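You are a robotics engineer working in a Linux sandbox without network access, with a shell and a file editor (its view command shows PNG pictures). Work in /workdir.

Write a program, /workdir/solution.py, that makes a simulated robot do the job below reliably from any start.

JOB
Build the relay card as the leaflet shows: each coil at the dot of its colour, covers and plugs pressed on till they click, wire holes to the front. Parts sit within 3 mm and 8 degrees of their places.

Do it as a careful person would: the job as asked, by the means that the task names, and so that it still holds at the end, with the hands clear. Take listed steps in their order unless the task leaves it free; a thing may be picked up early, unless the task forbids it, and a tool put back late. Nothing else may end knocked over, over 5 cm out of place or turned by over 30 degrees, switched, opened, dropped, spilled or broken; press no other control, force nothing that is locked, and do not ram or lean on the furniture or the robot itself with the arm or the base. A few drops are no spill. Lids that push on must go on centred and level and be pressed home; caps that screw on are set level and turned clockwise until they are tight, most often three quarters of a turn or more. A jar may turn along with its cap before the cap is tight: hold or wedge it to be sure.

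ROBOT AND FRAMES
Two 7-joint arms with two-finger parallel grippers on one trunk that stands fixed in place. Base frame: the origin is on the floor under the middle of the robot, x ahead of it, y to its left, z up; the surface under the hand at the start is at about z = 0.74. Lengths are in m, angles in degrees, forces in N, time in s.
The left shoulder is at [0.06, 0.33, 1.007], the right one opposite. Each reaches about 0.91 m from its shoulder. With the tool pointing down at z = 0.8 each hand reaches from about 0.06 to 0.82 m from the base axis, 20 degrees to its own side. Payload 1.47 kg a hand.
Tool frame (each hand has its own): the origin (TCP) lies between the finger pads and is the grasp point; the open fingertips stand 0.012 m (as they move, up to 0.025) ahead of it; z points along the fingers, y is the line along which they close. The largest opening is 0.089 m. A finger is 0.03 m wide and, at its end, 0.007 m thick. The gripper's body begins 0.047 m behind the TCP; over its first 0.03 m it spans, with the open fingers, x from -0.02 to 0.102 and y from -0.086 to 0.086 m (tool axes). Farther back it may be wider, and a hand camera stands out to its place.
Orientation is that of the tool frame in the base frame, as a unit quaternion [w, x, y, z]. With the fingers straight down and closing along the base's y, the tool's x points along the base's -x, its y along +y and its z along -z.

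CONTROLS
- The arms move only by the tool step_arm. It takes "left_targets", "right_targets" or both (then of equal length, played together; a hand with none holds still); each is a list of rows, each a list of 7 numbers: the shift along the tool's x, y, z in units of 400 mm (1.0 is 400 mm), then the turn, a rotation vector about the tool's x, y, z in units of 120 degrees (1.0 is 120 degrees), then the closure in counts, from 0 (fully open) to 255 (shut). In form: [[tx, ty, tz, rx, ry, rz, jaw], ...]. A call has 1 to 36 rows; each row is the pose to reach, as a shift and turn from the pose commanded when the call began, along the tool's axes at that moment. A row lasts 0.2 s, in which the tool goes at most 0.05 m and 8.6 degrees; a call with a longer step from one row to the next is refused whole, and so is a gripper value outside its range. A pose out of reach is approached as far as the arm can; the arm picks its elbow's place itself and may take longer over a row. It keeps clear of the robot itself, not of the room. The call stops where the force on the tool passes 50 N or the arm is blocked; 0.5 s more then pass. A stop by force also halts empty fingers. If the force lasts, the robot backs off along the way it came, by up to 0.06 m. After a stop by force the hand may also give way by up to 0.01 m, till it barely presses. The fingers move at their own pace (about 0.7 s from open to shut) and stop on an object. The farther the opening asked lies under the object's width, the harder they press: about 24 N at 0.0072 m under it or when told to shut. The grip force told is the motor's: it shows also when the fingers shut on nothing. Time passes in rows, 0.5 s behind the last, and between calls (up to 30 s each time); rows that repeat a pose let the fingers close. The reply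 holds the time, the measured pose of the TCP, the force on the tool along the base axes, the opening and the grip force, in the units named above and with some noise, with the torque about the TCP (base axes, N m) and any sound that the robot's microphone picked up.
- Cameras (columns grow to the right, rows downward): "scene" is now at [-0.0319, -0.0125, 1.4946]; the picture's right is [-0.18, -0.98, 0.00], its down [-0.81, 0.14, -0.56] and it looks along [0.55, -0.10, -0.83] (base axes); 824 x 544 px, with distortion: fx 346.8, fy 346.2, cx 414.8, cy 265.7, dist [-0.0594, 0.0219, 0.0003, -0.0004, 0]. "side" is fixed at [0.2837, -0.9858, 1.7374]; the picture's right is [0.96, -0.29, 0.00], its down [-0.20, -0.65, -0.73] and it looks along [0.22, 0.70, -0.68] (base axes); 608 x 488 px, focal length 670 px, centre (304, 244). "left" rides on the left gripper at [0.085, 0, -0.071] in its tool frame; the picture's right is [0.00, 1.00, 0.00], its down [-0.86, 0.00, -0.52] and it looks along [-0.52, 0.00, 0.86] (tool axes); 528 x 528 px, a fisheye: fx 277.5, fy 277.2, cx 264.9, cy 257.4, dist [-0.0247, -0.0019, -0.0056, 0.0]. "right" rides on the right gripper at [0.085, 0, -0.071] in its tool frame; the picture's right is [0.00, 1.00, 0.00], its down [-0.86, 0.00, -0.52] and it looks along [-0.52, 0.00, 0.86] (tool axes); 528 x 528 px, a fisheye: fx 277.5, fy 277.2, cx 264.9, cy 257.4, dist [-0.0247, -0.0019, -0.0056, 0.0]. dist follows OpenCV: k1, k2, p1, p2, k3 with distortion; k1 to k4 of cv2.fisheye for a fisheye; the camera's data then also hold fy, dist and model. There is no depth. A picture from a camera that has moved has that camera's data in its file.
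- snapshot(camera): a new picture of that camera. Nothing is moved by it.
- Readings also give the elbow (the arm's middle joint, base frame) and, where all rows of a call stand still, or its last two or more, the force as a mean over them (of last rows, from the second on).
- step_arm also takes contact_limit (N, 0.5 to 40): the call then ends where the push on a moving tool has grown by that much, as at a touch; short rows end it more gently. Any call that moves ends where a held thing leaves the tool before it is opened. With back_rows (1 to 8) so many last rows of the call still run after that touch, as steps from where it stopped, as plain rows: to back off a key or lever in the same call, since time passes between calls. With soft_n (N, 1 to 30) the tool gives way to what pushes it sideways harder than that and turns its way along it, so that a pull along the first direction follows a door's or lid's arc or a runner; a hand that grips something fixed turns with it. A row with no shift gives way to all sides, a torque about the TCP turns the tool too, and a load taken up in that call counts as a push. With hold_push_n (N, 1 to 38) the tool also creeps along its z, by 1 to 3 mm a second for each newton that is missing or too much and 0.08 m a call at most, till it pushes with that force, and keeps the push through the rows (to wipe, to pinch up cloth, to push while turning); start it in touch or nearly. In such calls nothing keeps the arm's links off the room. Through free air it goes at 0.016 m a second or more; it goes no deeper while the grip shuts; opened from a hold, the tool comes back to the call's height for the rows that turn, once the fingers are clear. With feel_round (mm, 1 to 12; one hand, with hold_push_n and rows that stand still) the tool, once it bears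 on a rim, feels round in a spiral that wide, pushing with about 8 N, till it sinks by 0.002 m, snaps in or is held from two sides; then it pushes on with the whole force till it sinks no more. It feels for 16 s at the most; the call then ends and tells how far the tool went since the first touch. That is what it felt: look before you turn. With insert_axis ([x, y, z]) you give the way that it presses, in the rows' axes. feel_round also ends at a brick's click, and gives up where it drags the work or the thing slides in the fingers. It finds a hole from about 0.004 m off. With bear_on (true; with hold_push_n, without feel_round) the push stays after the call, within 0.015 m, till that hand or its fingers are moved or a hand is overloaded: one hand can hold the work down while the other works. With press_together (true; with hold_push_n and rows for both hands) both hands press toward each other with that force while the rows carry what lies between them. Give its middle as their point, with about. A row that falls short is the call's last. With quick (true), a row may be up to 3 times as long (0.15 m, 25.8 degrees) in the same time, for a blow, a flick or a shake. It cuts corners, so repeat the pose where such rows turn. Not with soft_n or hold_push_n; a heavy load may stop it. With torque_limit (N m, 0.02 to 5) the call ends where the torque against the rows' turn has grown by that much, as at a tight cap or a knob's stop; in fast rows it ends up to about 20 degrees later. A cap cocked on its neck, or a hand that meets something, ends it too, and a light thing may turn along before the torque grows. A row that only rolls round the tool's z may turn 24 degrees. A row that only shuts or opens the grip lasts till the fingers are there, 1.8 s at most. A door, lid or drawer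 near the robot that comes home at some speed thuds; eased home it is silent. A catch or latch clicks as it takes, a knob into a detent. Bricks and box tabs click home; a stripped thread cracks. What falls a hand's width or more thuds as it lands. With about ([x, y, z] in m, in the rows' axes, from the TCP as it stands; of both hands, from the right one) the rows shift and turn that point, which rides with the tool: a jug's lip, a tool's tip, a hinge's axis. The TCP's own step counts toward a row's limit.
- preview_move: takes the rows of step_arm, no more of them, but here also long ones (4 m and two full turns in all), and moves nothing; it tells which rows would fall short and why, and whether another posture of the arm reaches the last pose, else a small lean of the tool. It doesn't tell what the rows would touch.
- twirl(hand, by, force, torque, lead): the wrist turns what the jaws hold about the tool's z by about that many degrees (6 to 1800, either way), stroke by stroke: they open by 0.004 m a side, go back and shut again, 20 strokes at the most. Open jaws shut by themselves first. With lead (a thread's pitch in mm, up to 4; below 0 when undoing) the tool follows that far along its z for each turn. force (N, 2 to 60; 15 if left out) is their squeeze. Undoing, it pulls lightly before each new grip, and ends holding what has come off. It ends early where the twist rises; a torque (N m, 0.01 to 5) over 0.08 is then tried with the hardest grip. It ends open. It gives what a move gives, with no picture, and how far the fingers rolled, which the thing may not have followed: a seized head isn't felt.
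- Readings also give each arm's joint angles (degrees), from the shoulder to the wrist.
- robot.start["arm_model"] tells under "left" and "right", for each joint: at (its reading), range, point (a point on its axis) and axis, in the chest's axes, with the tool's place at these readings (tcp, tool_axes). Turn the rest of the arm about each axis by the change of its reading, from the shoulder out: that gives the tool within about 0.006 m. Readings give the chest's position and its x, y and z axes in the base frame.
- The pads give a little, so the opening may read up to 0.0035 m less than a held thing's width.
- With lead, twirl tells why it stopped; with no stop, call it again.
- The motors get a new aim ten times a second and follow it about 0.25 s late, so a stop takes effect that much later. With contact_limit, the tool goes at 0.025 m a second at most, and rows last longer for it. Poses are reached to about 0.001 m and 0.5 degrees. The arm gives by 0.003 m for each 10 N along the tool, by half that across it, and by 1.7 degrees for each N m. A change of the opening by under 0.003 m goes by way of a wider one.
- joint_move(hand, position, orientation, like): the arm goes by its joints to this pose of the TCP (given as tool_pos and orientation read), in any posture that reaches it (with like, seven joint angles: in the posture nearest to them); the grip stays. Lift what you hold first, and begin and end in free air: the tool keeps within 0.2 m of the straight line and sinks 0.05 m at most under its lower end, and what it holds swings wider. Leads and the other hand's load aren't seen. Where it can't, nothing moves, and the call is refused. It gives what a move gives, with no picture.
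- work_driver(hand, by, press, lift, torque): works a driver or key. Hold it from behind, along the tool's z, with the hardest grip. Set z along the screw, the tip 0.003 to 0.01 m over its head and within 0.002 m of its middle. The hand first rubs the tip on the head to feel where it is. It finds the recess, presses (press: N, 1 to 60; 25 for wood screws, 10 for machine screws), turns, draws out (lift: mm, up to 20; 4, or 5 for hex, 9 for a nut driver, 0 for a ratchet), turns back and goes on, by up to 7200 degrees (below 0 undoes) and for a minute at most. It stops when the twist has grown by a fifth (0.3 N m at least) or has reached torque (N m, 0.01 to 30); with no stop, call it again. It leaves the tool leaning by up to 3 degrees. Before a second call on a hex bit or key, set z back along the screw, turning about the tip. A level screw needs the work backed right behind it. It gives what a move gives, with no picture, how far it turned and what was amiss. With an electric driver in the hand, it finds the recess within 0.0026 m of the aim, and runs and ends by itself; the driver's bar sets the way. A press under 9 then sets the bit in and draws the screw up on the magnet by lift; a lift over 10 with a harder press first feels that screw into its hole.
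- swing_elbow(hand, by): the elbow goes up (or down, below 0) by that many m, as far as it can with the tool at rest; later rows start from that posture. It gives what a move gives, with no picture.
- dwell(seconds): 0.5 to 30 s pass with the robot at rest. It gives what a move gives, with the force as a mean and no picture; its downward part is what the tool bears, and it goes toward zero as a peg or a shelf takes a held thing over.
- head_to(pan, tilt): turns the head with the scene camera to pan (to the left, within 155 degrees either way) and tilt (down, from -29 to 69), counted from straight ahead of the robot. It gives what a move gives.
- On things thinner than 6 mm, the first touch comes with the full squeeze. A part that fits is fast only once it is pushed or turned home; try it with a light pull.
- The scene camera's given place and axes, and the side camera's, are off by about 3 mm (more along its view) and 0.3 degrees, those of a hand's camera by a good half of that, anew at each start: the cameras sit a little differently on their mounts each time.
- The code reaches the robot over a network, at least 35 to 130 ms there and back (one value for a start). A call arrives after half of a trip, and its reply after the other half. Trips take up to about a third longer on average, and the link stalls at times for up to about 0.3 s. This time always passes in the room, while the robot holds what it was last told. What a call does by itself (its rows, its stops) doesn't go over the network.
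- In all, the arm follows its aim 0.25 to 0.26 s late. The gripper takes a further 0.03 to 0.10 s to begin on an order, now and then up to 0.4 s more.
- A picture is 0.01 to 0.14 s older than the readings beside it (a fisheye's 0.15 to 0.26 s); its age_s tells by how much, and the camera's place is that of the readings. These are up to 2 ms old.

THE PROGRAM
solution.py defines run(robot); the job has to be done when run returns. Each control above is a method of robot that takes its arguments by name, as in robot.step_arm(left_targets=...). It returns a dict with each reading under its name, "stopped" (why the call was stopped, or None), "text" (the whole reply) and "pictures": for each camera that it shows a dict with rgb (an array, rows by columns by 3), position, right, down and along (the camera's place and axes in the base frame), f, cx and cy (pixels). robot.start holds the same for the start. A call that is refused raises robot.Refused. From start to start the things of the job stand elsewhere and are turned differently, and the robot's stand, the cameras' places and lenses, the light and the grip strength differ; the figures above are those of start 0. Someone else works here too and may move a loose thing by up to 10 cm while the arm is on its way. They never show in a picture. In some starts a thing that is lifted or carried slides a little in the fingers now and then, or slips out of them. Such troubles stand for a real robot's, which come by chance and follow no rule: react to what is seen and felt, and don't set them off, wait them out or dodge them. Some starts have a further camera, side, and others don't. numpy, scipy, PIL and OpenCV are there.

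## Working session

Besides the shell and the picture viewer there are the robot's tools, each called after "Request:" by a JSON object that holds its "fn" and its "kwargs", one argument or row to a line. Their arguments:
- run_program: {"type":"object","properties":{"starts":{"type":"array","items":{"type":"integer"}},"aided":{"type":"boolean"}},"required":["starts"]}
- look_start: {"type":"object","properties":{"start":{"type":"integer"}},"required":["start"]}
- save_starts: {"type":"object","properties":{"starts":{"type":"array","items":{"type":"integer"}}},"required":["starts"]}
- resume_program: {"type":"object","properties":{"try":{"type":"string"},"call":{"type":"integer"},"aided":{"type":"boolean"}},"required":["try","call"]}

Start 0 reads:
clock: 0.0
left_tool_pos: [0.3735, 0.1178, 1.0903]
left_orientation: [0.0, 0.0, 1.0, 0.0]
left_contact_force: [0.2, -0.2, -0.3]
left_ft_torque: [0.02, 0.02, 0.01]
left_gripper_width: 0.089
left_gripper_force: 0.1
left_joint angles: [60.7, -20.9, -21.4, 115.9, -7.5, 83.7, -138.6]
left_elbow: [0.0495, 0.392, 1.2976]
right_tool_pos: [0.4048, -0.2245, 1.0488]
right_orientation: [0.0, 0.0, 1.0, 0.0]
right_contact_force: [-0.1, 0.3, -0.4]
right_ft_torque: [-0.03, -0.01, -0.01]
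right_gripper_width: 0.0886
right_gripper_force: 0.1
right_joint angles: [77.5, -36.8, -45.3, 124.8, -25.4, 83.7, -138.5]
right_elbow: [0.067, -0.4802, 1.2627]
chest position: [-0.0001, -0.0002, 1.0069]
chest axes: [[1.0, 0.0004, 0.0], [-0.0004, 1.0, 0.0], [0.0, 0.0, 1.0]]
head pan, tilt: [-10.1, 55.8]
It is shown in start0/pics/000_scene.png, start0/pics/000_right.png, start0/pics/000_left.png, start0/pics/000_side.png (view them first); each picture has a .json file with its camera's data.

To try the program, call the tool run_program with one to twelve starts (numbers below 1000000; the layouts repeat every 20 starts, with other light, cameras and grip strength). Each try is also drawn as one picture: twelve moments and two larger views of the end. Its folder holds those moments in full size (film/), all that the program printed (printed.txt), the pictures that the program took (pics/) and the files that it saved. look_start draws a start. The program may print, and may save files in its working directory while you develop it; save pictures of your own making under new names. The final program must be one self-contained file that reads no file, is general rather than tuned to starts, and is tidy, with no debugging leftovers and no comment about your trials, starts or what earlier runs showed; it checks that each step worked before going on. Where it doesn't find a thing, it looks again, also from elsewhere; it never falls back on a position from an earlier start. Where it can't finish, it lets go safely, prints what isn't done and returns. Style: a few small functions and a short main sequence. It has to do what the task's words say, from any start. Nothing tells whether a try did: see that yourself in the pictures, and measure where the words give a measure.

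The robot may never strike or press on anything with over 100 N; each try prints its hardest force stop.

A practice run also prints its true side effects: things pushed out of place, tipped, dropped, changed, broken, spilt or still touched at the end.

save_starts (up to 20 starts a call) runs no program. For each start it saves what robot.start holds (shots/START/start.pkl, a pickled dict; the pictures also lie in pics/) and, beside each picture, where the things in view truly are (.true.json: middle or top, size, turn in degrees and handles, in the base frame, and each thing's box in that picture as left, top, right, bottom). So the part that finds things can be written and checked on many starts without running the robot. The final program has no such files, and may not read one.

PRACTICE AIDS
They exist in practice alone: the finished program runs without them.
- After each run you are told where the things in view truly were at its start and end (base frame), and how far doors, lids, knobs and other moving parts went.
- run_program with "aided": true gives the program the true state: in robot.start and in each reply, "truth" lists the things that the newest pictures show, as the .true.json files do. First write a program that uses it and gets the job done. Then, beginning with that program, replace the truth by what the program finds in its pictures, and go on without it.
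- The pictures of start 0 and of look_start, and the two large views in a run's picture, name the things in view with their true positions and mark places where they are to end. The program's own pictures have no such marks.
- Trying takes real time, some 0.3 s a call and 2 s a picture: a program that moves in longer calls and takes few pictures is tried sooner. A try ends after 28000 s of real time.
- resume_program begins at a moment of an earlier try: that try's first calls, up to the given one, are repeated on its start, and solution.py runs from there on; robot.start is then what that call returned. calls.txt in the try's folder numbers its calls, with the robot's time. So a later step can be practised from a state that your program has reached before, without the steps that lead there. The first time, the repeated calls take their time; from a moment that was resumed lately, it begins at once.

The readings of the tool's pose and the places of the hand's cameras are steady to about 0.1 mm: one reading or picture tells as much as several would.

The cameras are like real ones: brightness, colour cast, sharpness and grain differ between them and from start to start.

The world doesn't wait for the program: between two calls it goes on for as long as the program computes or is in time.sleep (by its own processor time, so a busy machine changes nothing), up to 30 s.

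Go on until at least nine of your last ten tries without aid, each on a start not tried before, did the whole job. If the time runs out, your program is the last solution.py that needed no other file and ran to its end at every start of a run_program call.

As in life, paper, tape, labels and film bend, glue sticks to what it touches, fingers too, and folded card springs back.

```bash
cd /workdir; ls -laR . | head -50; for f in start0/pics/*.json; do echo $f; cat $f; echo; done; nproc; free -g; python -c "import cv2, scipy, numpy; print(cv2.__version__, scipy.__version__, numpy.__version__)"
```

```text
.:
total 16
drwxr-xr-x  4 agent agent 4096 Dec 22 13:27 .
drwxr-xr-x 22 root  root  4096 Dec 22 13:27 ..
drwxr-xr-x  2 agent agent 4096 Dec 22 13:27 pics
drwxr-xr-x  3 agent agent 4096 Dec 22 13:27 start0

./pics:
total 8
drwxr-xr-x 2 agent agent 4096 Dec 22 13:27 .
drwxr-xr-x 4 agent agent 4096 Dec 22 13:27 ..

./start0:
total 12
drwxr-xr-x 3 agent agent 4096 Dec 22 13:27 .
drwxr-xr-x 4 agent agent 4096 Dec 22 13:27 ..
drwxr-xr-x 2 agent agent 4096 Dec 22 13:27 pics

./start0/pics:
total 1628
drwxr-xr-x 2 agent agent   4096 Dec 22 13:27 .
drwxr-xr-x 3 agent agent   4096 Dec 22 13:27 ..
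-rw-r--r-- 1 agent agent    267 Jan  1  1970 000_left.json
-rw-r--r-- 1 agent agent 337489 Jan  1  1970 000_left.png
-rw-r--r-- 1 agent agent    273 Jan  1  1970 000_right.json
-rw-r--r-- 1 agent agent 345876 Jan  1  1970 000_right.png
-rw-r--r-- 1 agent agent    279 Jan  1  1970 000_scene.json
-rw-r--r-- 1 agent agent 546534 Jan  1  1970 000_scene.png
-rw-r--r-- 1 agent agent    198 Jan  1  1970 000_side.json
-rw-r--r-- 1 agent agent 405336 Jan  1  1970 000_side.png
start0/pics/000_left.json
{"position": [0.2878, 0.118, 1.161], "right": [-0.0017, 1.0, -0.0003], "down": [0.8559, 0.0016, 0.517], "along": [0.517, 0.0006, -0.8559], "f": 277.5, "cx": 264.9, "cy": 257.4, "fy": 277.2, "dist": [-0.0247, -0.0019, -0.0056, 0.0], "model": "fisheye", "age_s": 0.213}
start0/pics/000_right.json
{"position": [0.3189, -0.2245, 1.1198], "right": [-0.0009, 1.0, -0.0008], "down": [0.8556, 0.0012, 0.5177], "along": [0.5177, -0.0002, -0.8556], "f": 277.5, "cx": 264.9, "cy": 257.4, "fy": 277.2, "dist": [-0.0247, -0.0019, -0.0056, 0.0], "model": "fisheye", "age_s": 0.165}
start0/pics/000_scene.json
{"position": [-0.0319, -0.0125, 1.4946], "right": [-0.1753, -0.9845, 0.0], "down": [-0.8144, 0.145, -0.5619], "along": [0.5532, -0.0985, -0.8272], "f": 346.8, "cx": 414.8, "cy": 265.7, "fy": 346.2, "dist": [-0.0594, 0.0219, 0.0003, -0.0004, 0], "model": "radial", "age_s": 0.049}
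start0/pics/000_side.json
{"position": [0.2837, -0.9858, 1.7374], "right": [0.9559, -0.2938, 0.0], "down": [-0.1992, -0.6482, -0.735], "along": [0.2159, 0.7025, -0.6781], "f": 670.4, "cx": 304.0, "cy": 244.0, "age_s": 0.092}
2
               total        used        free      shared  buff/cache   available
Mem:               3           0           3           0           0           3
Swap:              0           0           0
4.12.0 1.16.1 2.3.5
```

View /workdir/start0/pics/000_scene.png

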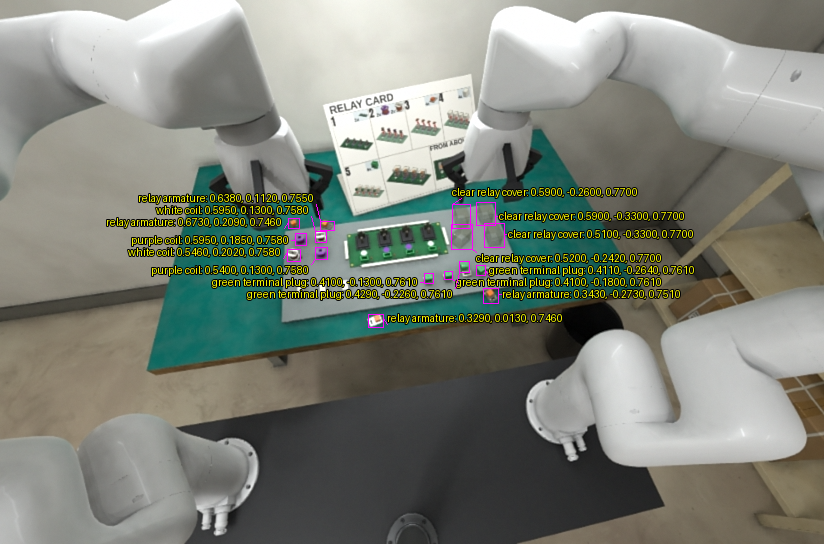

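View /workdir/start0/pics/000_right.png

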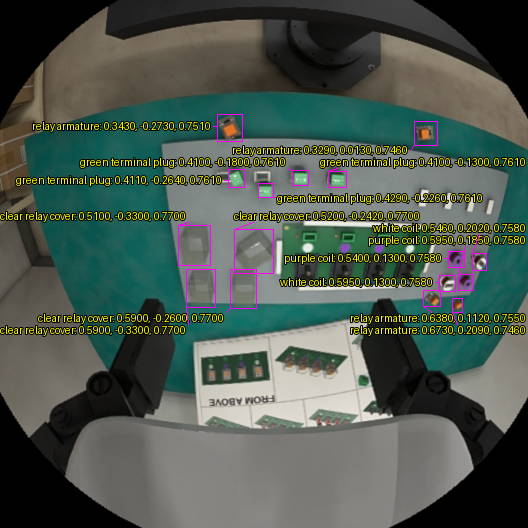

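View /workdir/start0/pics/000_left.png

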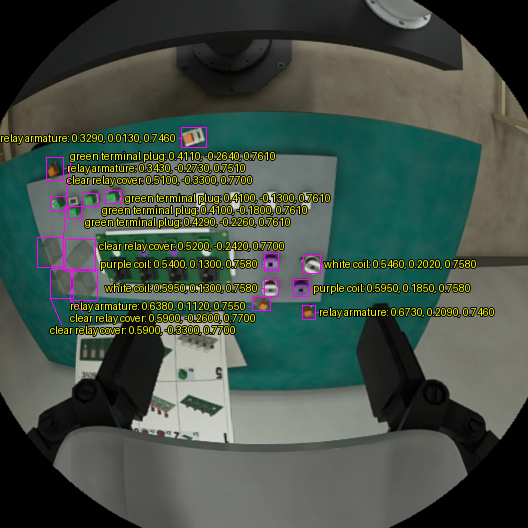

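View /workdir/start0/pics/000_side.png

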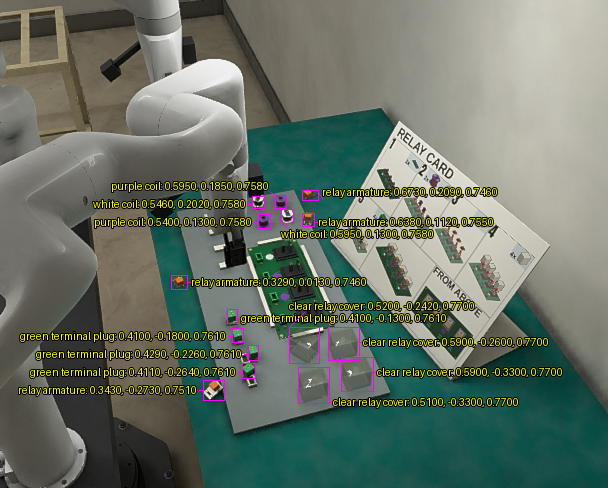

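Request:
{"fn": "save_starts", "kwargs": {
  "starts": [0,1,2,3,4,5,6,7,8,9,10,11,12,13,14,15,16,17,18,19]
}}

```text
shots/0: start.pkl, pics/000_scene.true.json, pics/000_right.true.json, pics/000_left.true.json, pics/000_side.true.json
shots/1: start.pkl, pics/000_scene.true.json, pics/000_right.true.json, pics/000_left.true.json, pics/000_side.true.json
shots/2: start.pkl, pics/000_scene.true.json, pics/000_right.true.json, pics/000_left.true.json, pics/000_side.true.json
shots/3: start.pkl, pics/000_scene.true.json, pics/000_right.true.json, pics/000_left.true.json, pics/000_side.true.json
shots/4: start.pkl, pics/000_scene.true.json, pics/000_right.true.json, pics/000_left.true.json, pics/000_side.true.json
shots/5: start.pkl, pics/000_scene.true.json, pics/000_right.true.json, pics/000_left.true.json, pics/000_side.true.json
shots/6: start.pkl, pics/000_scene.true.json, pics/000_right.true.json, pics/000_left.true.json, pics/000_side.true.json
shots/7: start.pkl, pics/000_scene.true.json, pics/000_right.true.json, pics/000_left.true.json, pics/000_side.true.json
shots/8: start.pkl, pics/000_scene.true.json, pics/000_right.true.json, pics/000_left.true.json, pics/000_side.true.json
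shots/9: start.pkl, pics/000_scene.true.json, pics/000_right.true.json, pics/000_left.true.json, pics/000_side.true.json
shots/10: start.pkl, pics/000_scene.true.json, pics/000_right.true.json, pics/000_left.true.json, pics/000_side.true.json
shots/11: start.pkl, pics/000_scene.true.json, pics/000_right.true.json, pics/000_left.true.json, pics/000_side.true.json
shots/12: start.pkl, pics/000_scene.true.json, pics/000_right.true.json, pics/000_left.true.json, pics/000_side.true.json
shots/13: start.pkl, pics/000_scene.true.json, pics/000_right.true.json, pics/000_left.true.json, pics/000_side.true.json
shots/14: start.pkl, pics/000_scene.true.json, pics/000_right.true.json, pics/000_left.true.json, pics/000_side.true.json
shots/15: start.pkl, pics/000_scene.true.json, pics/000_right.true.json, pics/000_left.true.json, pics/000_side.true.json
shots/16: start.pkl, pics/000_scene.true.json, pics/000_right.true.json, pics/000_left.true.json, pics/000_side.true.json
shots/17: start.pkl, pics/000_scene.true.json, pics/000_right.true.json, pics/000_left.true.json, pics/000_side.true.json
shots/18: start.pkl, pics/000_scene.true.json, pics/000_right.true.json, pics/000_left.true.json, pics/000_side.true.json
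shots/19: start.pkl, pics/000_scene.true.json, pics/000_right.true.json, pics/000_left.true.json, pics/000_side.true.json
```

```bash
cd /workdir; ls -R shots/0; cat shots/0/pics/*scene.true.json
```

```text
shots/0:
pics
start.pkl

shots/0/pics:
000_left.json
000_left.png
000_left.true.json
000_right.json
000_right.png
000_right.true.json
000_scene.json
000_scene.png
000_scene.true.json
000_side.json
000_side.png
000_side.true.json
{"time_s": 0.0, "things": [{"name": "white coil", "centre": [0.595, 0.13, 0.758], "size": [0.026, 0.024, 0.019], "yaw": -90.0, "tilt": 0, "foot_top_z": [0.749, 0.768], "box": [315, 231, 326, 242]}, {"name": "relay armature", "centre": [0.638, 0.112, 0.755], "size": [0.022, 0.031, 0.013], "yaw": 152.0, "tilt": 0, "foot_top_z": [0.749, 0.762], "box": [320, 221, 334, 230]}, {"name": "purple coil", "centre": [0.595, 0.185, 0.758], "size": [0.026, 0.024, 0.019], "yaw": -90.0, "tilt": 0, "foot_top_z": [0.749, 0.768], "box": [295, 233, 306, 245]}, {"name": "relay armature", "centre": [0.329, 0.013, 0.746], "size": [0.022, 0.031, 0.013], "yaw": 14.0, "tilt": 0, "foot_top_z": [0.74, 0.753], "box": [368, 314, 383, 327]}, {"name": "purple coil", "centre": [0.54, 0.13, 0.758], "size": [0.026, 0.024, 0.019], "yaw": -90.0, "tilt": 0, "foot_top_z": [0.749, 0.768], "box": [315, 247, 327, 259]}, {"name": "relay armature", "centre": [0.673, 0.209, 0.746], "size": [0.022, 0.031, 0.013], "yaw": -72.0, "tilt": 0, "foot_top_z": [0.74, 0.753], "box": [288, 218, 299, 228]}, {"name": "white coil", "centre": [0.546, 0.202, 0.758], "size": [0.026, 0.024, 0.019], "yaw": -117.0, "tilt": 0, "foot_top_z": [0.749, 0.768], "box": [287, 249, 300, 261]}, {"name": "relay armature", "centre": [0.343, -0.273, 0.751], "size": [0.022, 0.031, 0.013], "yaw": 113.0, "tilt": 15, "foot_top_z":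 [0.74, 0.762], "box": [483, 288, 498, 303]}, {"name": "clear relay cover", "centre": [0.59, -0.26, 0.77], "size": [0.035, 0.046, 0.042], "yaw": -90.0, "tilt": 0, "foot_top_z": [0.749, 0.791], "box": [452, 204, 470, 228]}, {"name": "green terminal plug", "centre": [0.41, -0.13, 0.761], "size": [0.018, 0.015, 0.024], "yaw": -90.0, "tilt": 0, "foot_top_z": [0.749, 0.773], "box": [424, 273, 433, 283]}, {"name": "clear relay cover", "centre": [0.59, -0.33, 0.77], "size": [0.035, 0.046, 0.042], "yaw": -90.0, "tilt": 0, "foot_top_z": [0.749, 0.791], "box": [476, 202, 495, 225]}, {"name": "green terminal plug", "centre": [0.41, -0.18, 0.761], "size": [0.018, 0.015, 0.024], "yaw": -90.0, "tilt": 0, "foot_top_z": [0.749, 0.773], "box": [444, 271, 452, 279]}, {"name": "clear relay cover", "centre": [0.52, -0.242, 0.77], "size": [0.035, 0.046, 0.042], "yaw": 36.0, "tilt": 0, "foot_top_z": [0.749, 0.791], "box": [451, 224, 472, 249]}, {"name": "green terminal plug", "centre": [0.429, -0.226, 0.761], "size": [0.018, 0.015, 0.024], "yaw": 89.0, "tilt": 0, "foot_top_z": [0.749, 0.773], "box": [459, 261, 469, 272]}, {"name": "clear relay cover", "centre": [0.51, -0.33, 0.77], "size": [0.035, 0.046, 0.042], "yaw": -90.0, "tilt": 0, "foot_top_z": [0.749, 0.791], "box": [484, 223, 504, 247]}, {"name": "green terminal plug", "centre": [0.411, -0.264, 0.761], "size": [0.018, 0.015, 0.024], "yaw": 21.0, "tilt": 2, "foot_top_z": [0.749, 0.773], "box": [476, 265, 485, 275]}]}
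```

```bash
cd /workdir; cat > lst.py <<'E'
import json,glob,pickle
for s in range(20):
    T={}
    for f in glob.glob(f'shots/{s}/pics/*.true.json'):
        for t in json.load(open(f))['things']:
            T[(t['name'],tuple(t['centre']))]=t
    st=pickle.load(open(f'shots/{s}/start.pkl','rb'))
    print('START',s,len(T),st['left_tool_pos'],st['right_tool_pos'],st['chest position'],st['head pan, tilt'],list(st['pictures']))
    for k in sorted(T):
        t=T[k]; print('   ',t['name'][:14].ljust(14),t['centre'],t['yaw'],t['tilt'],t['foot_top_z'],t['size'] if s<3 else '', {a:b for a,b in t.items() if a not in('name','centre','yaw','tilt','foot_top_z','size','box')} or '')
E
python lst.py > lst.txt; head -170 lst.txt; python -c "
import pickle
st=pickle.load(open('shots/0/start.pkl','rb'))
for k,v in st.items():
    if k!='pictures': print(k,v)
print({k:(v if k!='rgb' else v.shape) for k,v in st['pictures']['left'].items()})
"
```

```text
START 0 16 [0.3735, 0.1178, 1.0903] [0.4048, -0.2245, 1.0488] [-0.0001, -0.0002, 1.0069] [-10.1, 55.8] ['scene', 'right', 'left', 'side']
    clear relay co [0.51, -0.33, 0.77] -90.0 0 [0.749, 0.791] [0.035, 0.046, 0.042] 
    clear relay co [0.52, -0.242, 0.77] 36.0 0 [0.749, 0.791] [0.035, 0.046, 0.042] 
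    clear relay co [0.59, -0.33, 0.77] -90.0 0 [0.749, 0.791] [0.035, 0.046, 0.042] 
    clear relay co [0.59, -0.26, 0.77] -90.0 0 [0.749, 0.791] [0.035, 0.046, 0.042] 
    green terminal [0.41, -0.18, 0.761] -90.0 0 [0.749, 0.773] [0.018, 0.015, 0.024] 
    green terminal [0.41, -0.13, 0.761] -90.0 0 [0.749, 0.773] [0.018, 0.015, 0.024] 
    green terminal [0.411, -0.264, 0.761] 21.0 2 [0.749, 0.773] [0.018, 0.015, 0.024] 
    green terminal [0.429, -0.226, 0.761] 89.0 0 [0.749, 0.773] [0.018, 0.015, 0.024] 
    purple coil    [0.54, 0.13, 0.758] -90.0 0 [0.749, 0.768] [0.026, 0.024, 0.019] 
    purple coil    [0.595, 0.185, 0.758] -90.0 0 [0.749, 0.768] [0.026, 0.024, 0.019] 
    relay armature [0.329, 0.013, 0.746] 14.0 0 [0.74, 0.753] [0.022, 0.031, 0.013] 
    relay armature [0.343, -0.273, 0.751] 113.0 15 [0.74, 0.762] [0.022, 0.031, 0.013] 
    relay armature [0.638, 0.112, 0.755] 152.0 0 [0.749, 0.762] [0.022, 0.031, 0.013] 
    relay armature [0.673, 0.209, 0.746] -72.0 0 [0.74, 0.753] [0.022, 0.031, 0.013] 
    white coil     [0.546, 0.202, 0.758] -117.0 0 [0.749, 0.768] [0.026, 0.024, 0.019] 
    white coil     [0.595, 0.13, 0.758] -90.0 0 [0.749, 0.768] [0.026, 0.024, 0.019] 
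START 1 16 [0.3982, 0.2358, 1.0788] [0.4416, -0.1383, 1.0257] [-0.0, -0.0, 1.007] [5.3, 55.3] ['scene', 'right', 'left', 'side']
    clear relay co [0.51, -0.23, 0.77] -90.0 0 [0.749, 0.791] [0.035, 0.046, 0.042] 
    clear relay co [0.51, -0.16, 0.77] -90.0 0 [0.749, 0.791] [0.035, 0.046, 0.042] 
    clear relay co [0.59, -0.23, 0.77] -90.0 0 [0.749, 0.791] [0.035, 0.046, 0.042] 
    clear relay co [0.59, -0.16, 0.77] -90.0 0 [0.749, 0.791] [0.035, 0.046, 0.042] 
    green terminal [0.391, -0.112, 0.761] -172.0 0 [0.749, 0.773] [0.018, 0.015, 0.024] 
    green terminal [0.395, -0.149, 0.756] -169.0 90 [0.749, 0.764] [0.018, 0.015, 0.024] 
    green terminal [0.41, -0.08, 0.761] -90.0 0 [0.749, 0.773] [0.018, 0.015, 0.024] 
    green terminal [0.41, -0.03, 0.761] -90.0 0 [0.749, 0.773] [0.018, 0.015, 0.024] 
    purple coil    [0.54, 0.23, 0.758] -90.0 0 [0.749, 0.768] [0.026, 0.024, 0.019] 
    purple coil    [0.595, 0.285, 0.758] -90.0 0 [0.749, 0.768] [0.026, 0.024, 0.019] 
    relay armature [0.341, 0.261, 0.746] 100.0 0 [0.74, 0.753] [0.022, 0.031, 0.013] 
    relay armature [0.406, 0.046, 0.755] -8.0 0 [0.749, 0.762] [0.022, 0.031, 0.013] 
    relay armature [0.563, 0.368, 0.746] 104.0 0 [0.74, 0.753] [0.022, 0.031, 0.013] 
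    relay armature [0.627, 0.179, 0.755] 33.0 0 [0.749, 0.762] [0.022, 0.031, 0.013] 
    white coil     [0.54, 0.285, 0.758] -90.0 0 [0.749, 0.768] [0.026, 0.024, 0.019] 
    white coil     [0.595, 0.23, 0.758] -90.0 0 [0.749, 0.768] [0.026, 0.024, 0.019] 
START 2 16 [0.4258, 0.1813, 1.0704] [0.3627, -0.1479, 1.0884] [-0.0, 0.0002, 1.0069] [6.1, 61.3] ['scene', 'right', 'left', 'side']
    clear relay co [0.41, -0.16, 0.77] -90.0 0 [0.749, 0.791] [0.035, 0.046, 0.042] 
    clear relay co [0.424, -0.225, 0.77] 176.0 0 [0.749, 0.791] [0.035, 0.046, 0.042] 
    clear relay co [0.49, -0.23, 0.77] -90.0 0 [0.749, 0.791] [0.035, 0.046, 0.042] 
    clear relay co [0.501, -0.166, 0.77] -49.0 0 [0.749, 0.791] [0.035, 0.046, 0.042] 
    green terminal [0.31, -0.18, 0.761] -90.0 0 [0.749, 0.773] [0.018, 0.015, 0.024] 
    green terminal [0.31, -0.13, 0.761] -90.0 0 [0.749, 0.773] [0.018, 0.015, 0.024] 
    green terminal [0.31, -0.08, 0.761] -90.0 0 [0.749, 0.773] [0.018, 0.015, 0.024] 
    green terminal [0.31, -0.03, 0.761] -90.0 0 [0.749, 0.773] [0.018, 0.015, 0.024] 
    purple coil    [0.44, 0.23, 0.758] -90.0 0 [0.749, 0.768] [0.026, 0.024, 0.019] 
    purple coil    [0.495, 0.285, 0.758] -90.0 0 [0.749, 0.768] [0.026, 0.024, 0.019] 
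    relay armature [0.231, -0.054, 0.746] -163.0 0 [0.74, 0.753] [0.022, 0.031, 0.013] 
    relay armature [0.248, -0.116, 0.752] 52.0 18 [0.74, 0.764] [0.022, 0.031, 0.013] 
    relay armature [0.299, 0.161, 0.755] 81.0 0 [0.749, 0.762] [0.022, 0.031, 0.013] 
    relay armature [0.351, -0.029, 0.755] 12.0 0 [0.749, 0.762] [0.022, 0.031, 0.013] 
    white coil     [0.44, 0.285, 0.758] -90.0 0 [0.749, 0.768] [0.026, 0.024, 0.019] 
    white coil     [0.495, 0.23, 0.758] -90.0 0 [0.749, 0.768] [0.026, 0.024, 0.019] 
START 3 16 [0.4359, 0.3081, 1.0352] [0.4519, -0.1005, 0.9906] [0.0001, -0.0001, 1.0068] [1.8, 57.9] ['scene', 'right', 'left', 'side']
    clear relay co [0.46, -0.23, 0.77] -90.0 0 [0.749, 0.791]  
    clear relay co [0.46, -0.16, 0.77] -90.0 0 [0.749, 0.791]  
    clear relay co [0.54, -0.23, 0.77] -90.0 0 [0.749, 0.791]  
    clear relay co [0.54, -0.16, 0.77] -90.0 0 [0.749, 0.791]  
    green terminal [0.36, -0.18, 0.761] -90.0 0 [0.749, 0.773]  
    green terminal [0.36, -0.13, 0.761] -90.0 0 [0.749, 0.773]  
    green terminal [0.36, -0.08, 0.761] -90.0 0 [0.749, 0.773]  
    green terminal [0.36, -0.03, 0.761] -90.0 0 [0.749, 0.773]  
    purple coil    [0.49, 0.23, 0.758] -90.0 0 [0.749, 0.768]  
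    purple coil    [0.545, 0.285, 0.758] -90.0 0 [0.749, 0.768]  
    relay armature [0.318, -0.056, 0.755] -160.0 0 [0.749, 0.762]  
    relay armature [0.318, 0.343, 0.751] -71.0 29 [0.74, 0.762]  
    relay armature [0.319, 0.064, 0.755] -35.0 0 [0.749, 0.762]  
    relay armature [0.608, 0.318, 0.746] -31.0 0 [0.74, 0.753]  
    white coil     [0.49, 0.285, 0.758] -90.0 0 [0.749, 0.768]  
    white coil     [0.545, 0.23, 0.758] -90.0 0 [0.749, 0.768]  
START 4 16 [0.4689, 0.2554, 1.0092] [0.4352, -0.1576, 1.0636] [0.0, -0.0002, 1.007] [4.6, 59.9] ['scene', 'right', 'left', 'side']
    clear relay co [0.41, -0.28, 0.77] -90.0 0 [0.749, 0.791]  
    clear relay co [0.41, -0.21, 0.77] -90.0 0 [0.749, 0.791]  
    clear relay co [0.49, -0.28, 0.77] -90.0 0 [0.749, 0.791]  
    clear relay co [0.49, -0.21, 0.77] -90.0 0 [0.749, 0.791]  
    green terminal [0.292, -0.246, 0.761] 49.0 0 [0.749, 0.773]  
    green terminal [0.31, -0.18, 0.761] -90.0 0 [0.749, 0.773]  
    green terminal [0.31, -0.13, 0.761] -90.0 0 [0.749, 0.773]  
    green terminal [0.31, -0.08, 0.761] -90.0 0 [0.749, 0.773]  
    purple coil    [0.419, 0.173, 0.758] 40.0 0 [0.749, 0.768]  
    purple coil    [0.495, 0.235, 0.758] -90.0 0 [0.749, 0.768]  
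    relay armature [0.246, 0.28, 0.751] 79.0 18 [0.74, 0.762]  
    relay armature [0.282, -0.022, 0.755] 35.0 0 [0.749, 0.762]  
    relay armature [0.324, 0.151, 0.755] 56.0 0 [0.749, 0.762]  
    relay armature [0.357, 0.243, 0.759] -155.0 23 [0.749, 0.77]  
    white coil     [0.44, 0.235, 0.758] -90.0 0 [0.749, 0.768]  
    white coil     [0.495, 0.18, 0.758] -90.0 0 [0.749, 0.768]  
START 5 16 [0.4241, 0.1857, 1.0321] [0.4185, -0.1978, 1.0678] [-0.0001, 0.0002, 1.0071] [3.0, 58.4] ['scene', 'right', 'left', 'side']
    clear relay co [0.443, -0.193, 0.77] -56.0 0 [0.749, 0.791]  
    clear relay co [0.46, -0.28, 0.77] -90.0 0 [0.749, 0.791]  
    clear relay co [0.54, -0.28, 0.77] -90.0 0 [0.749, 0.791]  
    clear relay co [0.54, -0.21, 0.77] -90.0 0 [0.749, 0.791]  
    green terminal [0.36, -0.23, 0.761] -90.0 0 [0.749, 0.773]  
    green terminal [0.36, -0.18, 0.761] -90.0 0 [0.749, 0.773]  
    green terminal [0.36, -0.08, 0.761] -90.0 0 [0.749, 0.773]  
    green terminal [0.367, -0.148, 0.761] -90.0 2 [0.749, 0.773]  
    purple coil    [0.49, 0.18, 0.758] -90.0 0 [0.749, 0.768]  
    purple coil    [0.545, 0.235, 0.758] -90.0 0 [0.749, 0.768]  
    relay armature [0.3, -0.101, 0.752] -43.0 19 [0.74, 0.764]  
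    relay armature [0.333, 0.225, 0.755] 118.0 0 [0.749, 0.762]  
    relay armature [0.335, 0.104, 0.755] -41.0 0 [0.749, 0.762]  
    relay armature [0.379, 0.295, 0.746] 106.0 0 [0.74, 0.753]  
    white coil     [0.49, 0.235, 0.758] -90.0 0 [0.749, 0.768]  
    white coil     [0.545, 0.18, 0.758] -90.0 0 [0.749, 0.768]  
START 6 16 [0.4005, 0.2319, 1.0608] [0.4378, -0.1504, 1.0485] [0.0002, 0.0, 1.007] [7.2, 53.5] ['scene', 'right', 'left', 'side']
    clear relay co [0.51, -0.23, 0.77] -90.0 0 [0.749, 0.791]  
    clear relay co [0.51, -0.16, 0.77] -90.0 0 [0.749, 0.791]  
    clear relay co [0.573, -0.22, 0.77] 101.0 0 [0.749, 0.791]  
    clear relay co [0.59, -0.16, 0.77] -90.0 0 [0.749, 0.791]  
    green terminal [0.393, -0.038, 0.761] -40.0 0 [0.749, 0.773]  
    green terminal [0.41, -0.18, 0.761] -90.0 0 [0.749, 0.773]  
    green terminal [0.41, -0.13, 0.761] -90.0 0 [0.749, 0.773]  
    green terminal [0.41, -0.08, 0.761] -90.0 0 [0.749, 0.773]  
    purple coil    [0.54, 0.23, 0.758] -90.0 0 [0.749, 0.768]  
    purple coil    [0.595, 0.285, 0.758] -90.0 0 [0.749, 0.768]  
    relay armature [0.452, 0.218, 0.76] 163.0 28 [0.749, 0.771]  
    relay armature [0.463, 0.267, 0.755] 0.0 0 [0.749, 0.762]  
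    relay armature [0.522, 0.36, 0.746] -35.0 0 [0.74, 0.753]  
    relay armature [0.644, 0.241, 0.754] 130.0 26 [0.74, 0.768]  
    white coil     [0.54, 0.285, 0.758] -90.0 0 [0.749, 0.768]  
    white coil     [0.595, 0.23, 0.758] -90.0 0 [0.749, 0.768]  
START 7 16 [0.478, 0.2381, 0.9951] [0.4226, -0.1885, 1.0772] [-0.0, 0.0001, 1.0071] [2.0, 60.5] ['scene', 'right', 'left', 'side']
    clear relay co [0.41, -0.28, 0.77] -90.0 0 [0.749, 0.791]  
    clear relay co [0.41, -0.21, 0.77] -90.0 0 [0.749, 0.791]  
    clear relay co [0.49, -0.28, 0.77] -90.0 0 [0.749, 0.791]  
    clear relay co [0.49, -0.21, 0.77] -90.0 0 [0.749, 0.791]  
    green terminal [0.31, -0.23, 0.761] -90.0 0 [0.749, 0.773]  
    green terminal [0.31, -0.18, 0.761] -90.0 0 [0.749, 0.773]  
    green terminal [0.31, -0.08, 0.761] -90.0 0 [0.749, 0.773]  
    green terminal [0.324, -0.103, 0.756] -162.0 90 [0.749, 0.764]  
    purple coil    [0.44, 0.18, 0.758] -90.0 0 [0.749, 0.768]  
    purple coil    [0.495, 0.235, 0.758] -90.0 0 [0.749, 0.768]  
    relay armature [0.261, -0.112, 0.755] 135.0 0 [0.749, 0.762]  
    relay armature [0.273, 0.122, 0.755] 168.0 0 [0.749, 0.762]  
    relay armature [0.281, 0.311, 0.746] -51.0 0 [0.74, 0.753]  
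    relay armature [0.314, 0.003, 0.755] -82.0 0 [0.749, 0.762]  
    white coil     [0.44, 0.235, 0.758] -90.0 0 [0.749, 0.768]  
    white coil     [0.495, 0.18, 0.758] -90.0 0 [0.749, 0.768]  
START 8 16 [0.386, 0.0662, 1.0613] [0.439, -0.304, 1.0511] [-0.0, -0.0002, 1.007] [-9.4, 58.5] ['scene', 'right', 'left', 'side']
    clear relay co [0.41, -0.38, 0.77] -90.0 0 [0.749, 0.791]  
    clear relay co [0.41, -0.31, 0.77] -90.0 0 [0.749, 0.791]  
    clear relay co [0.49, -0.38, 0.77] -90.0 0 [0.749, 0.791]  
    clear relay co [0.49, -0.31, 0.77] -90.0 0 [0.749, 0.791]  
    green terminal [0.31, -0.33, 0.761] -90.0 0 [0.749, 0.773]  
    green terminal [0.31, -0.28, 0.761] -90.0 0 [0.749, 0.773]  
    green terminal [0.313, -0.162, 0.761] 33.0 2 [0.749, 0.773]  
    green terminal [0.338, -0.223, 0.756] -90.0 90 [0.749, 0.764]  
    purple coil    [0.454, 0.092, 0.758] -81.0 0 [0.749, 0.768]  
    purple coil    [0.495, 0.135, 0.758] -90.0 0 [0.749, 0.768]  
    relay armature [0.294, 0.047, 0.755] 28.0 0 [0.749, 0.762]  
    relay armature [0.352, -0.019, 0.76] -127.0 31 [0.749, 0.771]  
    relay armature [0.373, 0.192, 0.752] 139.0 18 [0.74, 0.764]  
    relay armature [0.442, 0.18, 0.755] 57.0 0 [0.749, 0.762]  
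    white coil     [0.44, 0.135, 0.758] -90.0 0 [0.749, 0.768]  
    white coil     [0.495, 0.08, 0.758] -90.0 0 [0.749, 0.768]  
START 9 16 [0.4071, 0.2205, 1.0628] [0.4447, -0.2253, 1.0946] [0.0001, -0.0, 1.0071] [-0.4, 59.0] ['scene', 'right', 'left', 'side']
    clear relay co [0.46, -0.28, 0.77] -90.0 0 [0.749, 0.791]  
    clear relay co [0.46, -0.21, 0.77] -90.0 0 [0.749, 0.791]  
    clear relay co [0.54, -0.29, 0.77] -21.0 0 [0.749, 0.791]  
    clear relay co [0.54, -0.21, 0.77] -90.0 0 [0.749, 0.791]  
    green terminal [0.332, -0.224, 0.756] -73.0 90 [0.749, 0.764]  
    green terminal [0.36, -0.18, 0.761] -90.0 0 [0.749, 0.773]  
    green terminal [0.36, -0.13, 0.761] -90.0 0 [0.749, 0.773]  
    green terminal [0.36, -0.08, 0.761] -90.0 0 [0.749, 0.773]  
    purple coil    [0.49, 0.18, 0.758] -90.0 0 [0.749, 0.768]  
    purple coil    [0.545, 0.235, 0.758] -90.0 0 [0.749, 0.768]  
    relay armature [0.293, -0.027, 0.751] 36.0 28 [0.74, 0.762]  
    relay armature [0.358, 0.241, 0.761] -56.0 18 [0.749, 0.773]  
    relay armature [0.367, 0.318, 0.746] -115.0 0 [0.74, 0.753]  
    relay armature [0.432, 0.173, 0.755] 145.0 0 [0.749, 0.762]  
    white coil     [0.47, 0.236, 0.758] 152.0 0 [0.749, 0.768]  
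    white coil     [0.545, 0.18, 0.758] -90.0 0 [0.749, 0.768]  
stopped None
text clock: 0.0
left_tool_pos: [0.3735, 0.1178, 1.0903]
left_orientation: [0.0, 0.0, 1.0, 0.0]
left_contact_force: [0.2, -0.2, -0.3]
left_ft_torque: [0.02, 0.02, 0.01]
left_gripper_width: 0.089
left_gripper_force: 0.1
left_joint angles: [60.7, -20.9, -21.4, 115.9, -7.5, 83.7, -138.6]
left_elbow: [0.0495, 0.392, 1.2976]
right_tool_pos: [0.4048, -0.2245, 1.0488]
right_orientation: [0.0, 0.0, 1.0, 0.0]
right_contact_force: [-0.1, 0.3, -0.4]
right_ft_torque: [-0.03, -0.01, -0.01]
right_gripper_width: 0.0886
right_gripper_force: 0.1
right_joint angles: [77.5, -36.8, -45.3, 124.8, -25.4, 83.7, -138.5]
right_elbow: [0.067, -0.4802, 1.2627]
chest position: [-0.0001, -0.0002, 1.0069]
chest axes: [[1.0, 0.0004, 0.0], [-0.0004, 1.0, 0.0], [0.0, 0.0, 1.0]]
head pan, tilt: [-10.1, 55.8]
clock 0.0
left_tool_pos [0.3735, 0.1178, 1.0903]
left_orientation [0.0, 0.0, 1.0, 0.0]
left_contact_force [0.2, -0.2, -0.3]
left_ft_torque [0.02, 0.02, 0.01]
left_gripper_width 0.089
left_gripper_force 0.1
left_joint angles [60.7, -20.9, -21.4, 115.9, -7.5, 83.7, -138.6]
left_elbow [0.0495, 0.392, 1.2976]
right_tool_pos [0.4048, -0.2245, 1.0488]
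right_orientation [0.0, 0.0, 1.0, 0.0]
right_contact_force [-0.1, 0.3, -0.4]
right_ft_torque [-0.03, -0.01, -0.01]
right_gripper_width 0.0886
right_gripper_force 0.1
right_joint angles [77.5, -36.8, -45.3, 124.8, -25.4, 83.7, -138.5]
right_elbow [0.067, -0.4802, 1.2627]
chest position [-0.0001, -0.0002, 1.0069]
chest axes [[1.0, 0.0004, 0.0], [-0.0004, 1.0, 0.0], [0.0, 0.0, 1.0]]
head pan, tilt [-10.1, 55.8]
arm_model {'left': {'at': [60.65, -20.87, -21.42, 115.87, -7.52, 83.72, -138.62], 'range': [[-175.0, 175.0], [-116.0, 118.0], [-175.0, 175.0], [-3.0, 181.0], [-175.0, 175.0], [-95.0, 178.0], [-175.0, 175.0]], 'point': [[0.06, 0.33, 0.0], [0.06, 0.33, 0.0], [0.0089, 0.421, 0.2738], [0.0479, 0.3906, 0.2912], [0.3165, 0.1677, 0.3301], [0.3165, 0.1677, 0.3301], [0.3736, 0.1175, 0.2331]], 'axis': [[0.0, 0.0, -1.0], [0.8717, 0.4901, 0.0], [0.1746, -0.3105, -0.9344], [0.6443, 0.7537, -0.1301], [-0.7462, 0.6567, 0.1093], [0.6607, 0.7507, 0.0], [0.0, 0.0, 1.0]], 'slides': [False, False, False, False, False, False, False], 'tcp': [0.3736, 0.1175, 0.0833], 'tool_axes': [[-1.0, -0.0004, 0.0], [-0.0004, 1.0, 0.0], [0.0, 0.0, -1.0]]}, 'right': {'at': [77.48, -36.83, -45.3, 124.76, -25.43, 83.67, -138.49], 'range': [[-175.0, 175.0], [-116.0, 118.0], [-175.0, 175.0], [-3.0, 181.0], [-175.0, 175.0], [-95.0, 178.0], [-175.0, 175.0]], 'point': [[0.06, -0.33, 0.0], [0.06, -0.33, 0.0], [0.0219, -0.5015, 0.2345], [0.0648, -0.4807, 0.2567], [0.3475, -0.2749, 0.2886], [0.3475, -0.2749, 0.2886], [0.4045, -0.2246, 0.1916]], 'axis': [[0.0, 0.0, 1.0], [-0.9762, 0.2167, 0.0], [-0.1299, -0.5852, 0.8004], [-0.5634, 0.7079, 0.4261], [0.7444, 0.6586, -0.11], [-0.6627, 0.7489, -0.0008], [0.0008, -0.0004, -1.0]], 'slides': [False, False, False, False, False, False, False], 'tcp': [0.4046, -0.2246, 0.0418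], 'tool_axes': [[-1.0, 0.0001, -0.0008], [0.0001, 1.0, -0.0004], [0.0008, -0.0004, -1.0]]}}
{'position': array([0.2878, 0.118 , 1.161 ]), 'right': array([-1.7e-03,  1.0e+00, -3.0e-04]), 'down': array([0.8559, 0.0016, 0.517 ]), 'along': array([ 5.170e-01,  6.000e-04, -8.559e-01]), 'f': 277.5, 'cx': 264.9, 'cy': 257.4, 'fy': 277.2, 'dist': array([-0.0247, -0.0019, -0.0056,  0.    ]), 'model': 'fisheye', 'age_s': 0.213, 'rgb': (528, 528, 3)}
```

```bash
cd /workdir; mkdir -p v; python -c "
import cv2
a=cv2.imread('shots/0/pics/000_side.png')[100:450,150:570]
cv2.imwrite('v/a.png',cv2.resize(a,None,fx=3,fy=3,interpolation=cv2.INTER_CUBIC))
a=cv2.imread('shots/0/pics/000_right.png')[100:440,150:520]
cv2.imwrite('v/b.png',cv2.resize(a,None,fx=3,fy=3,interpolation=cv2.INTER_CUBIC))
"
```

```text
(no output)
```

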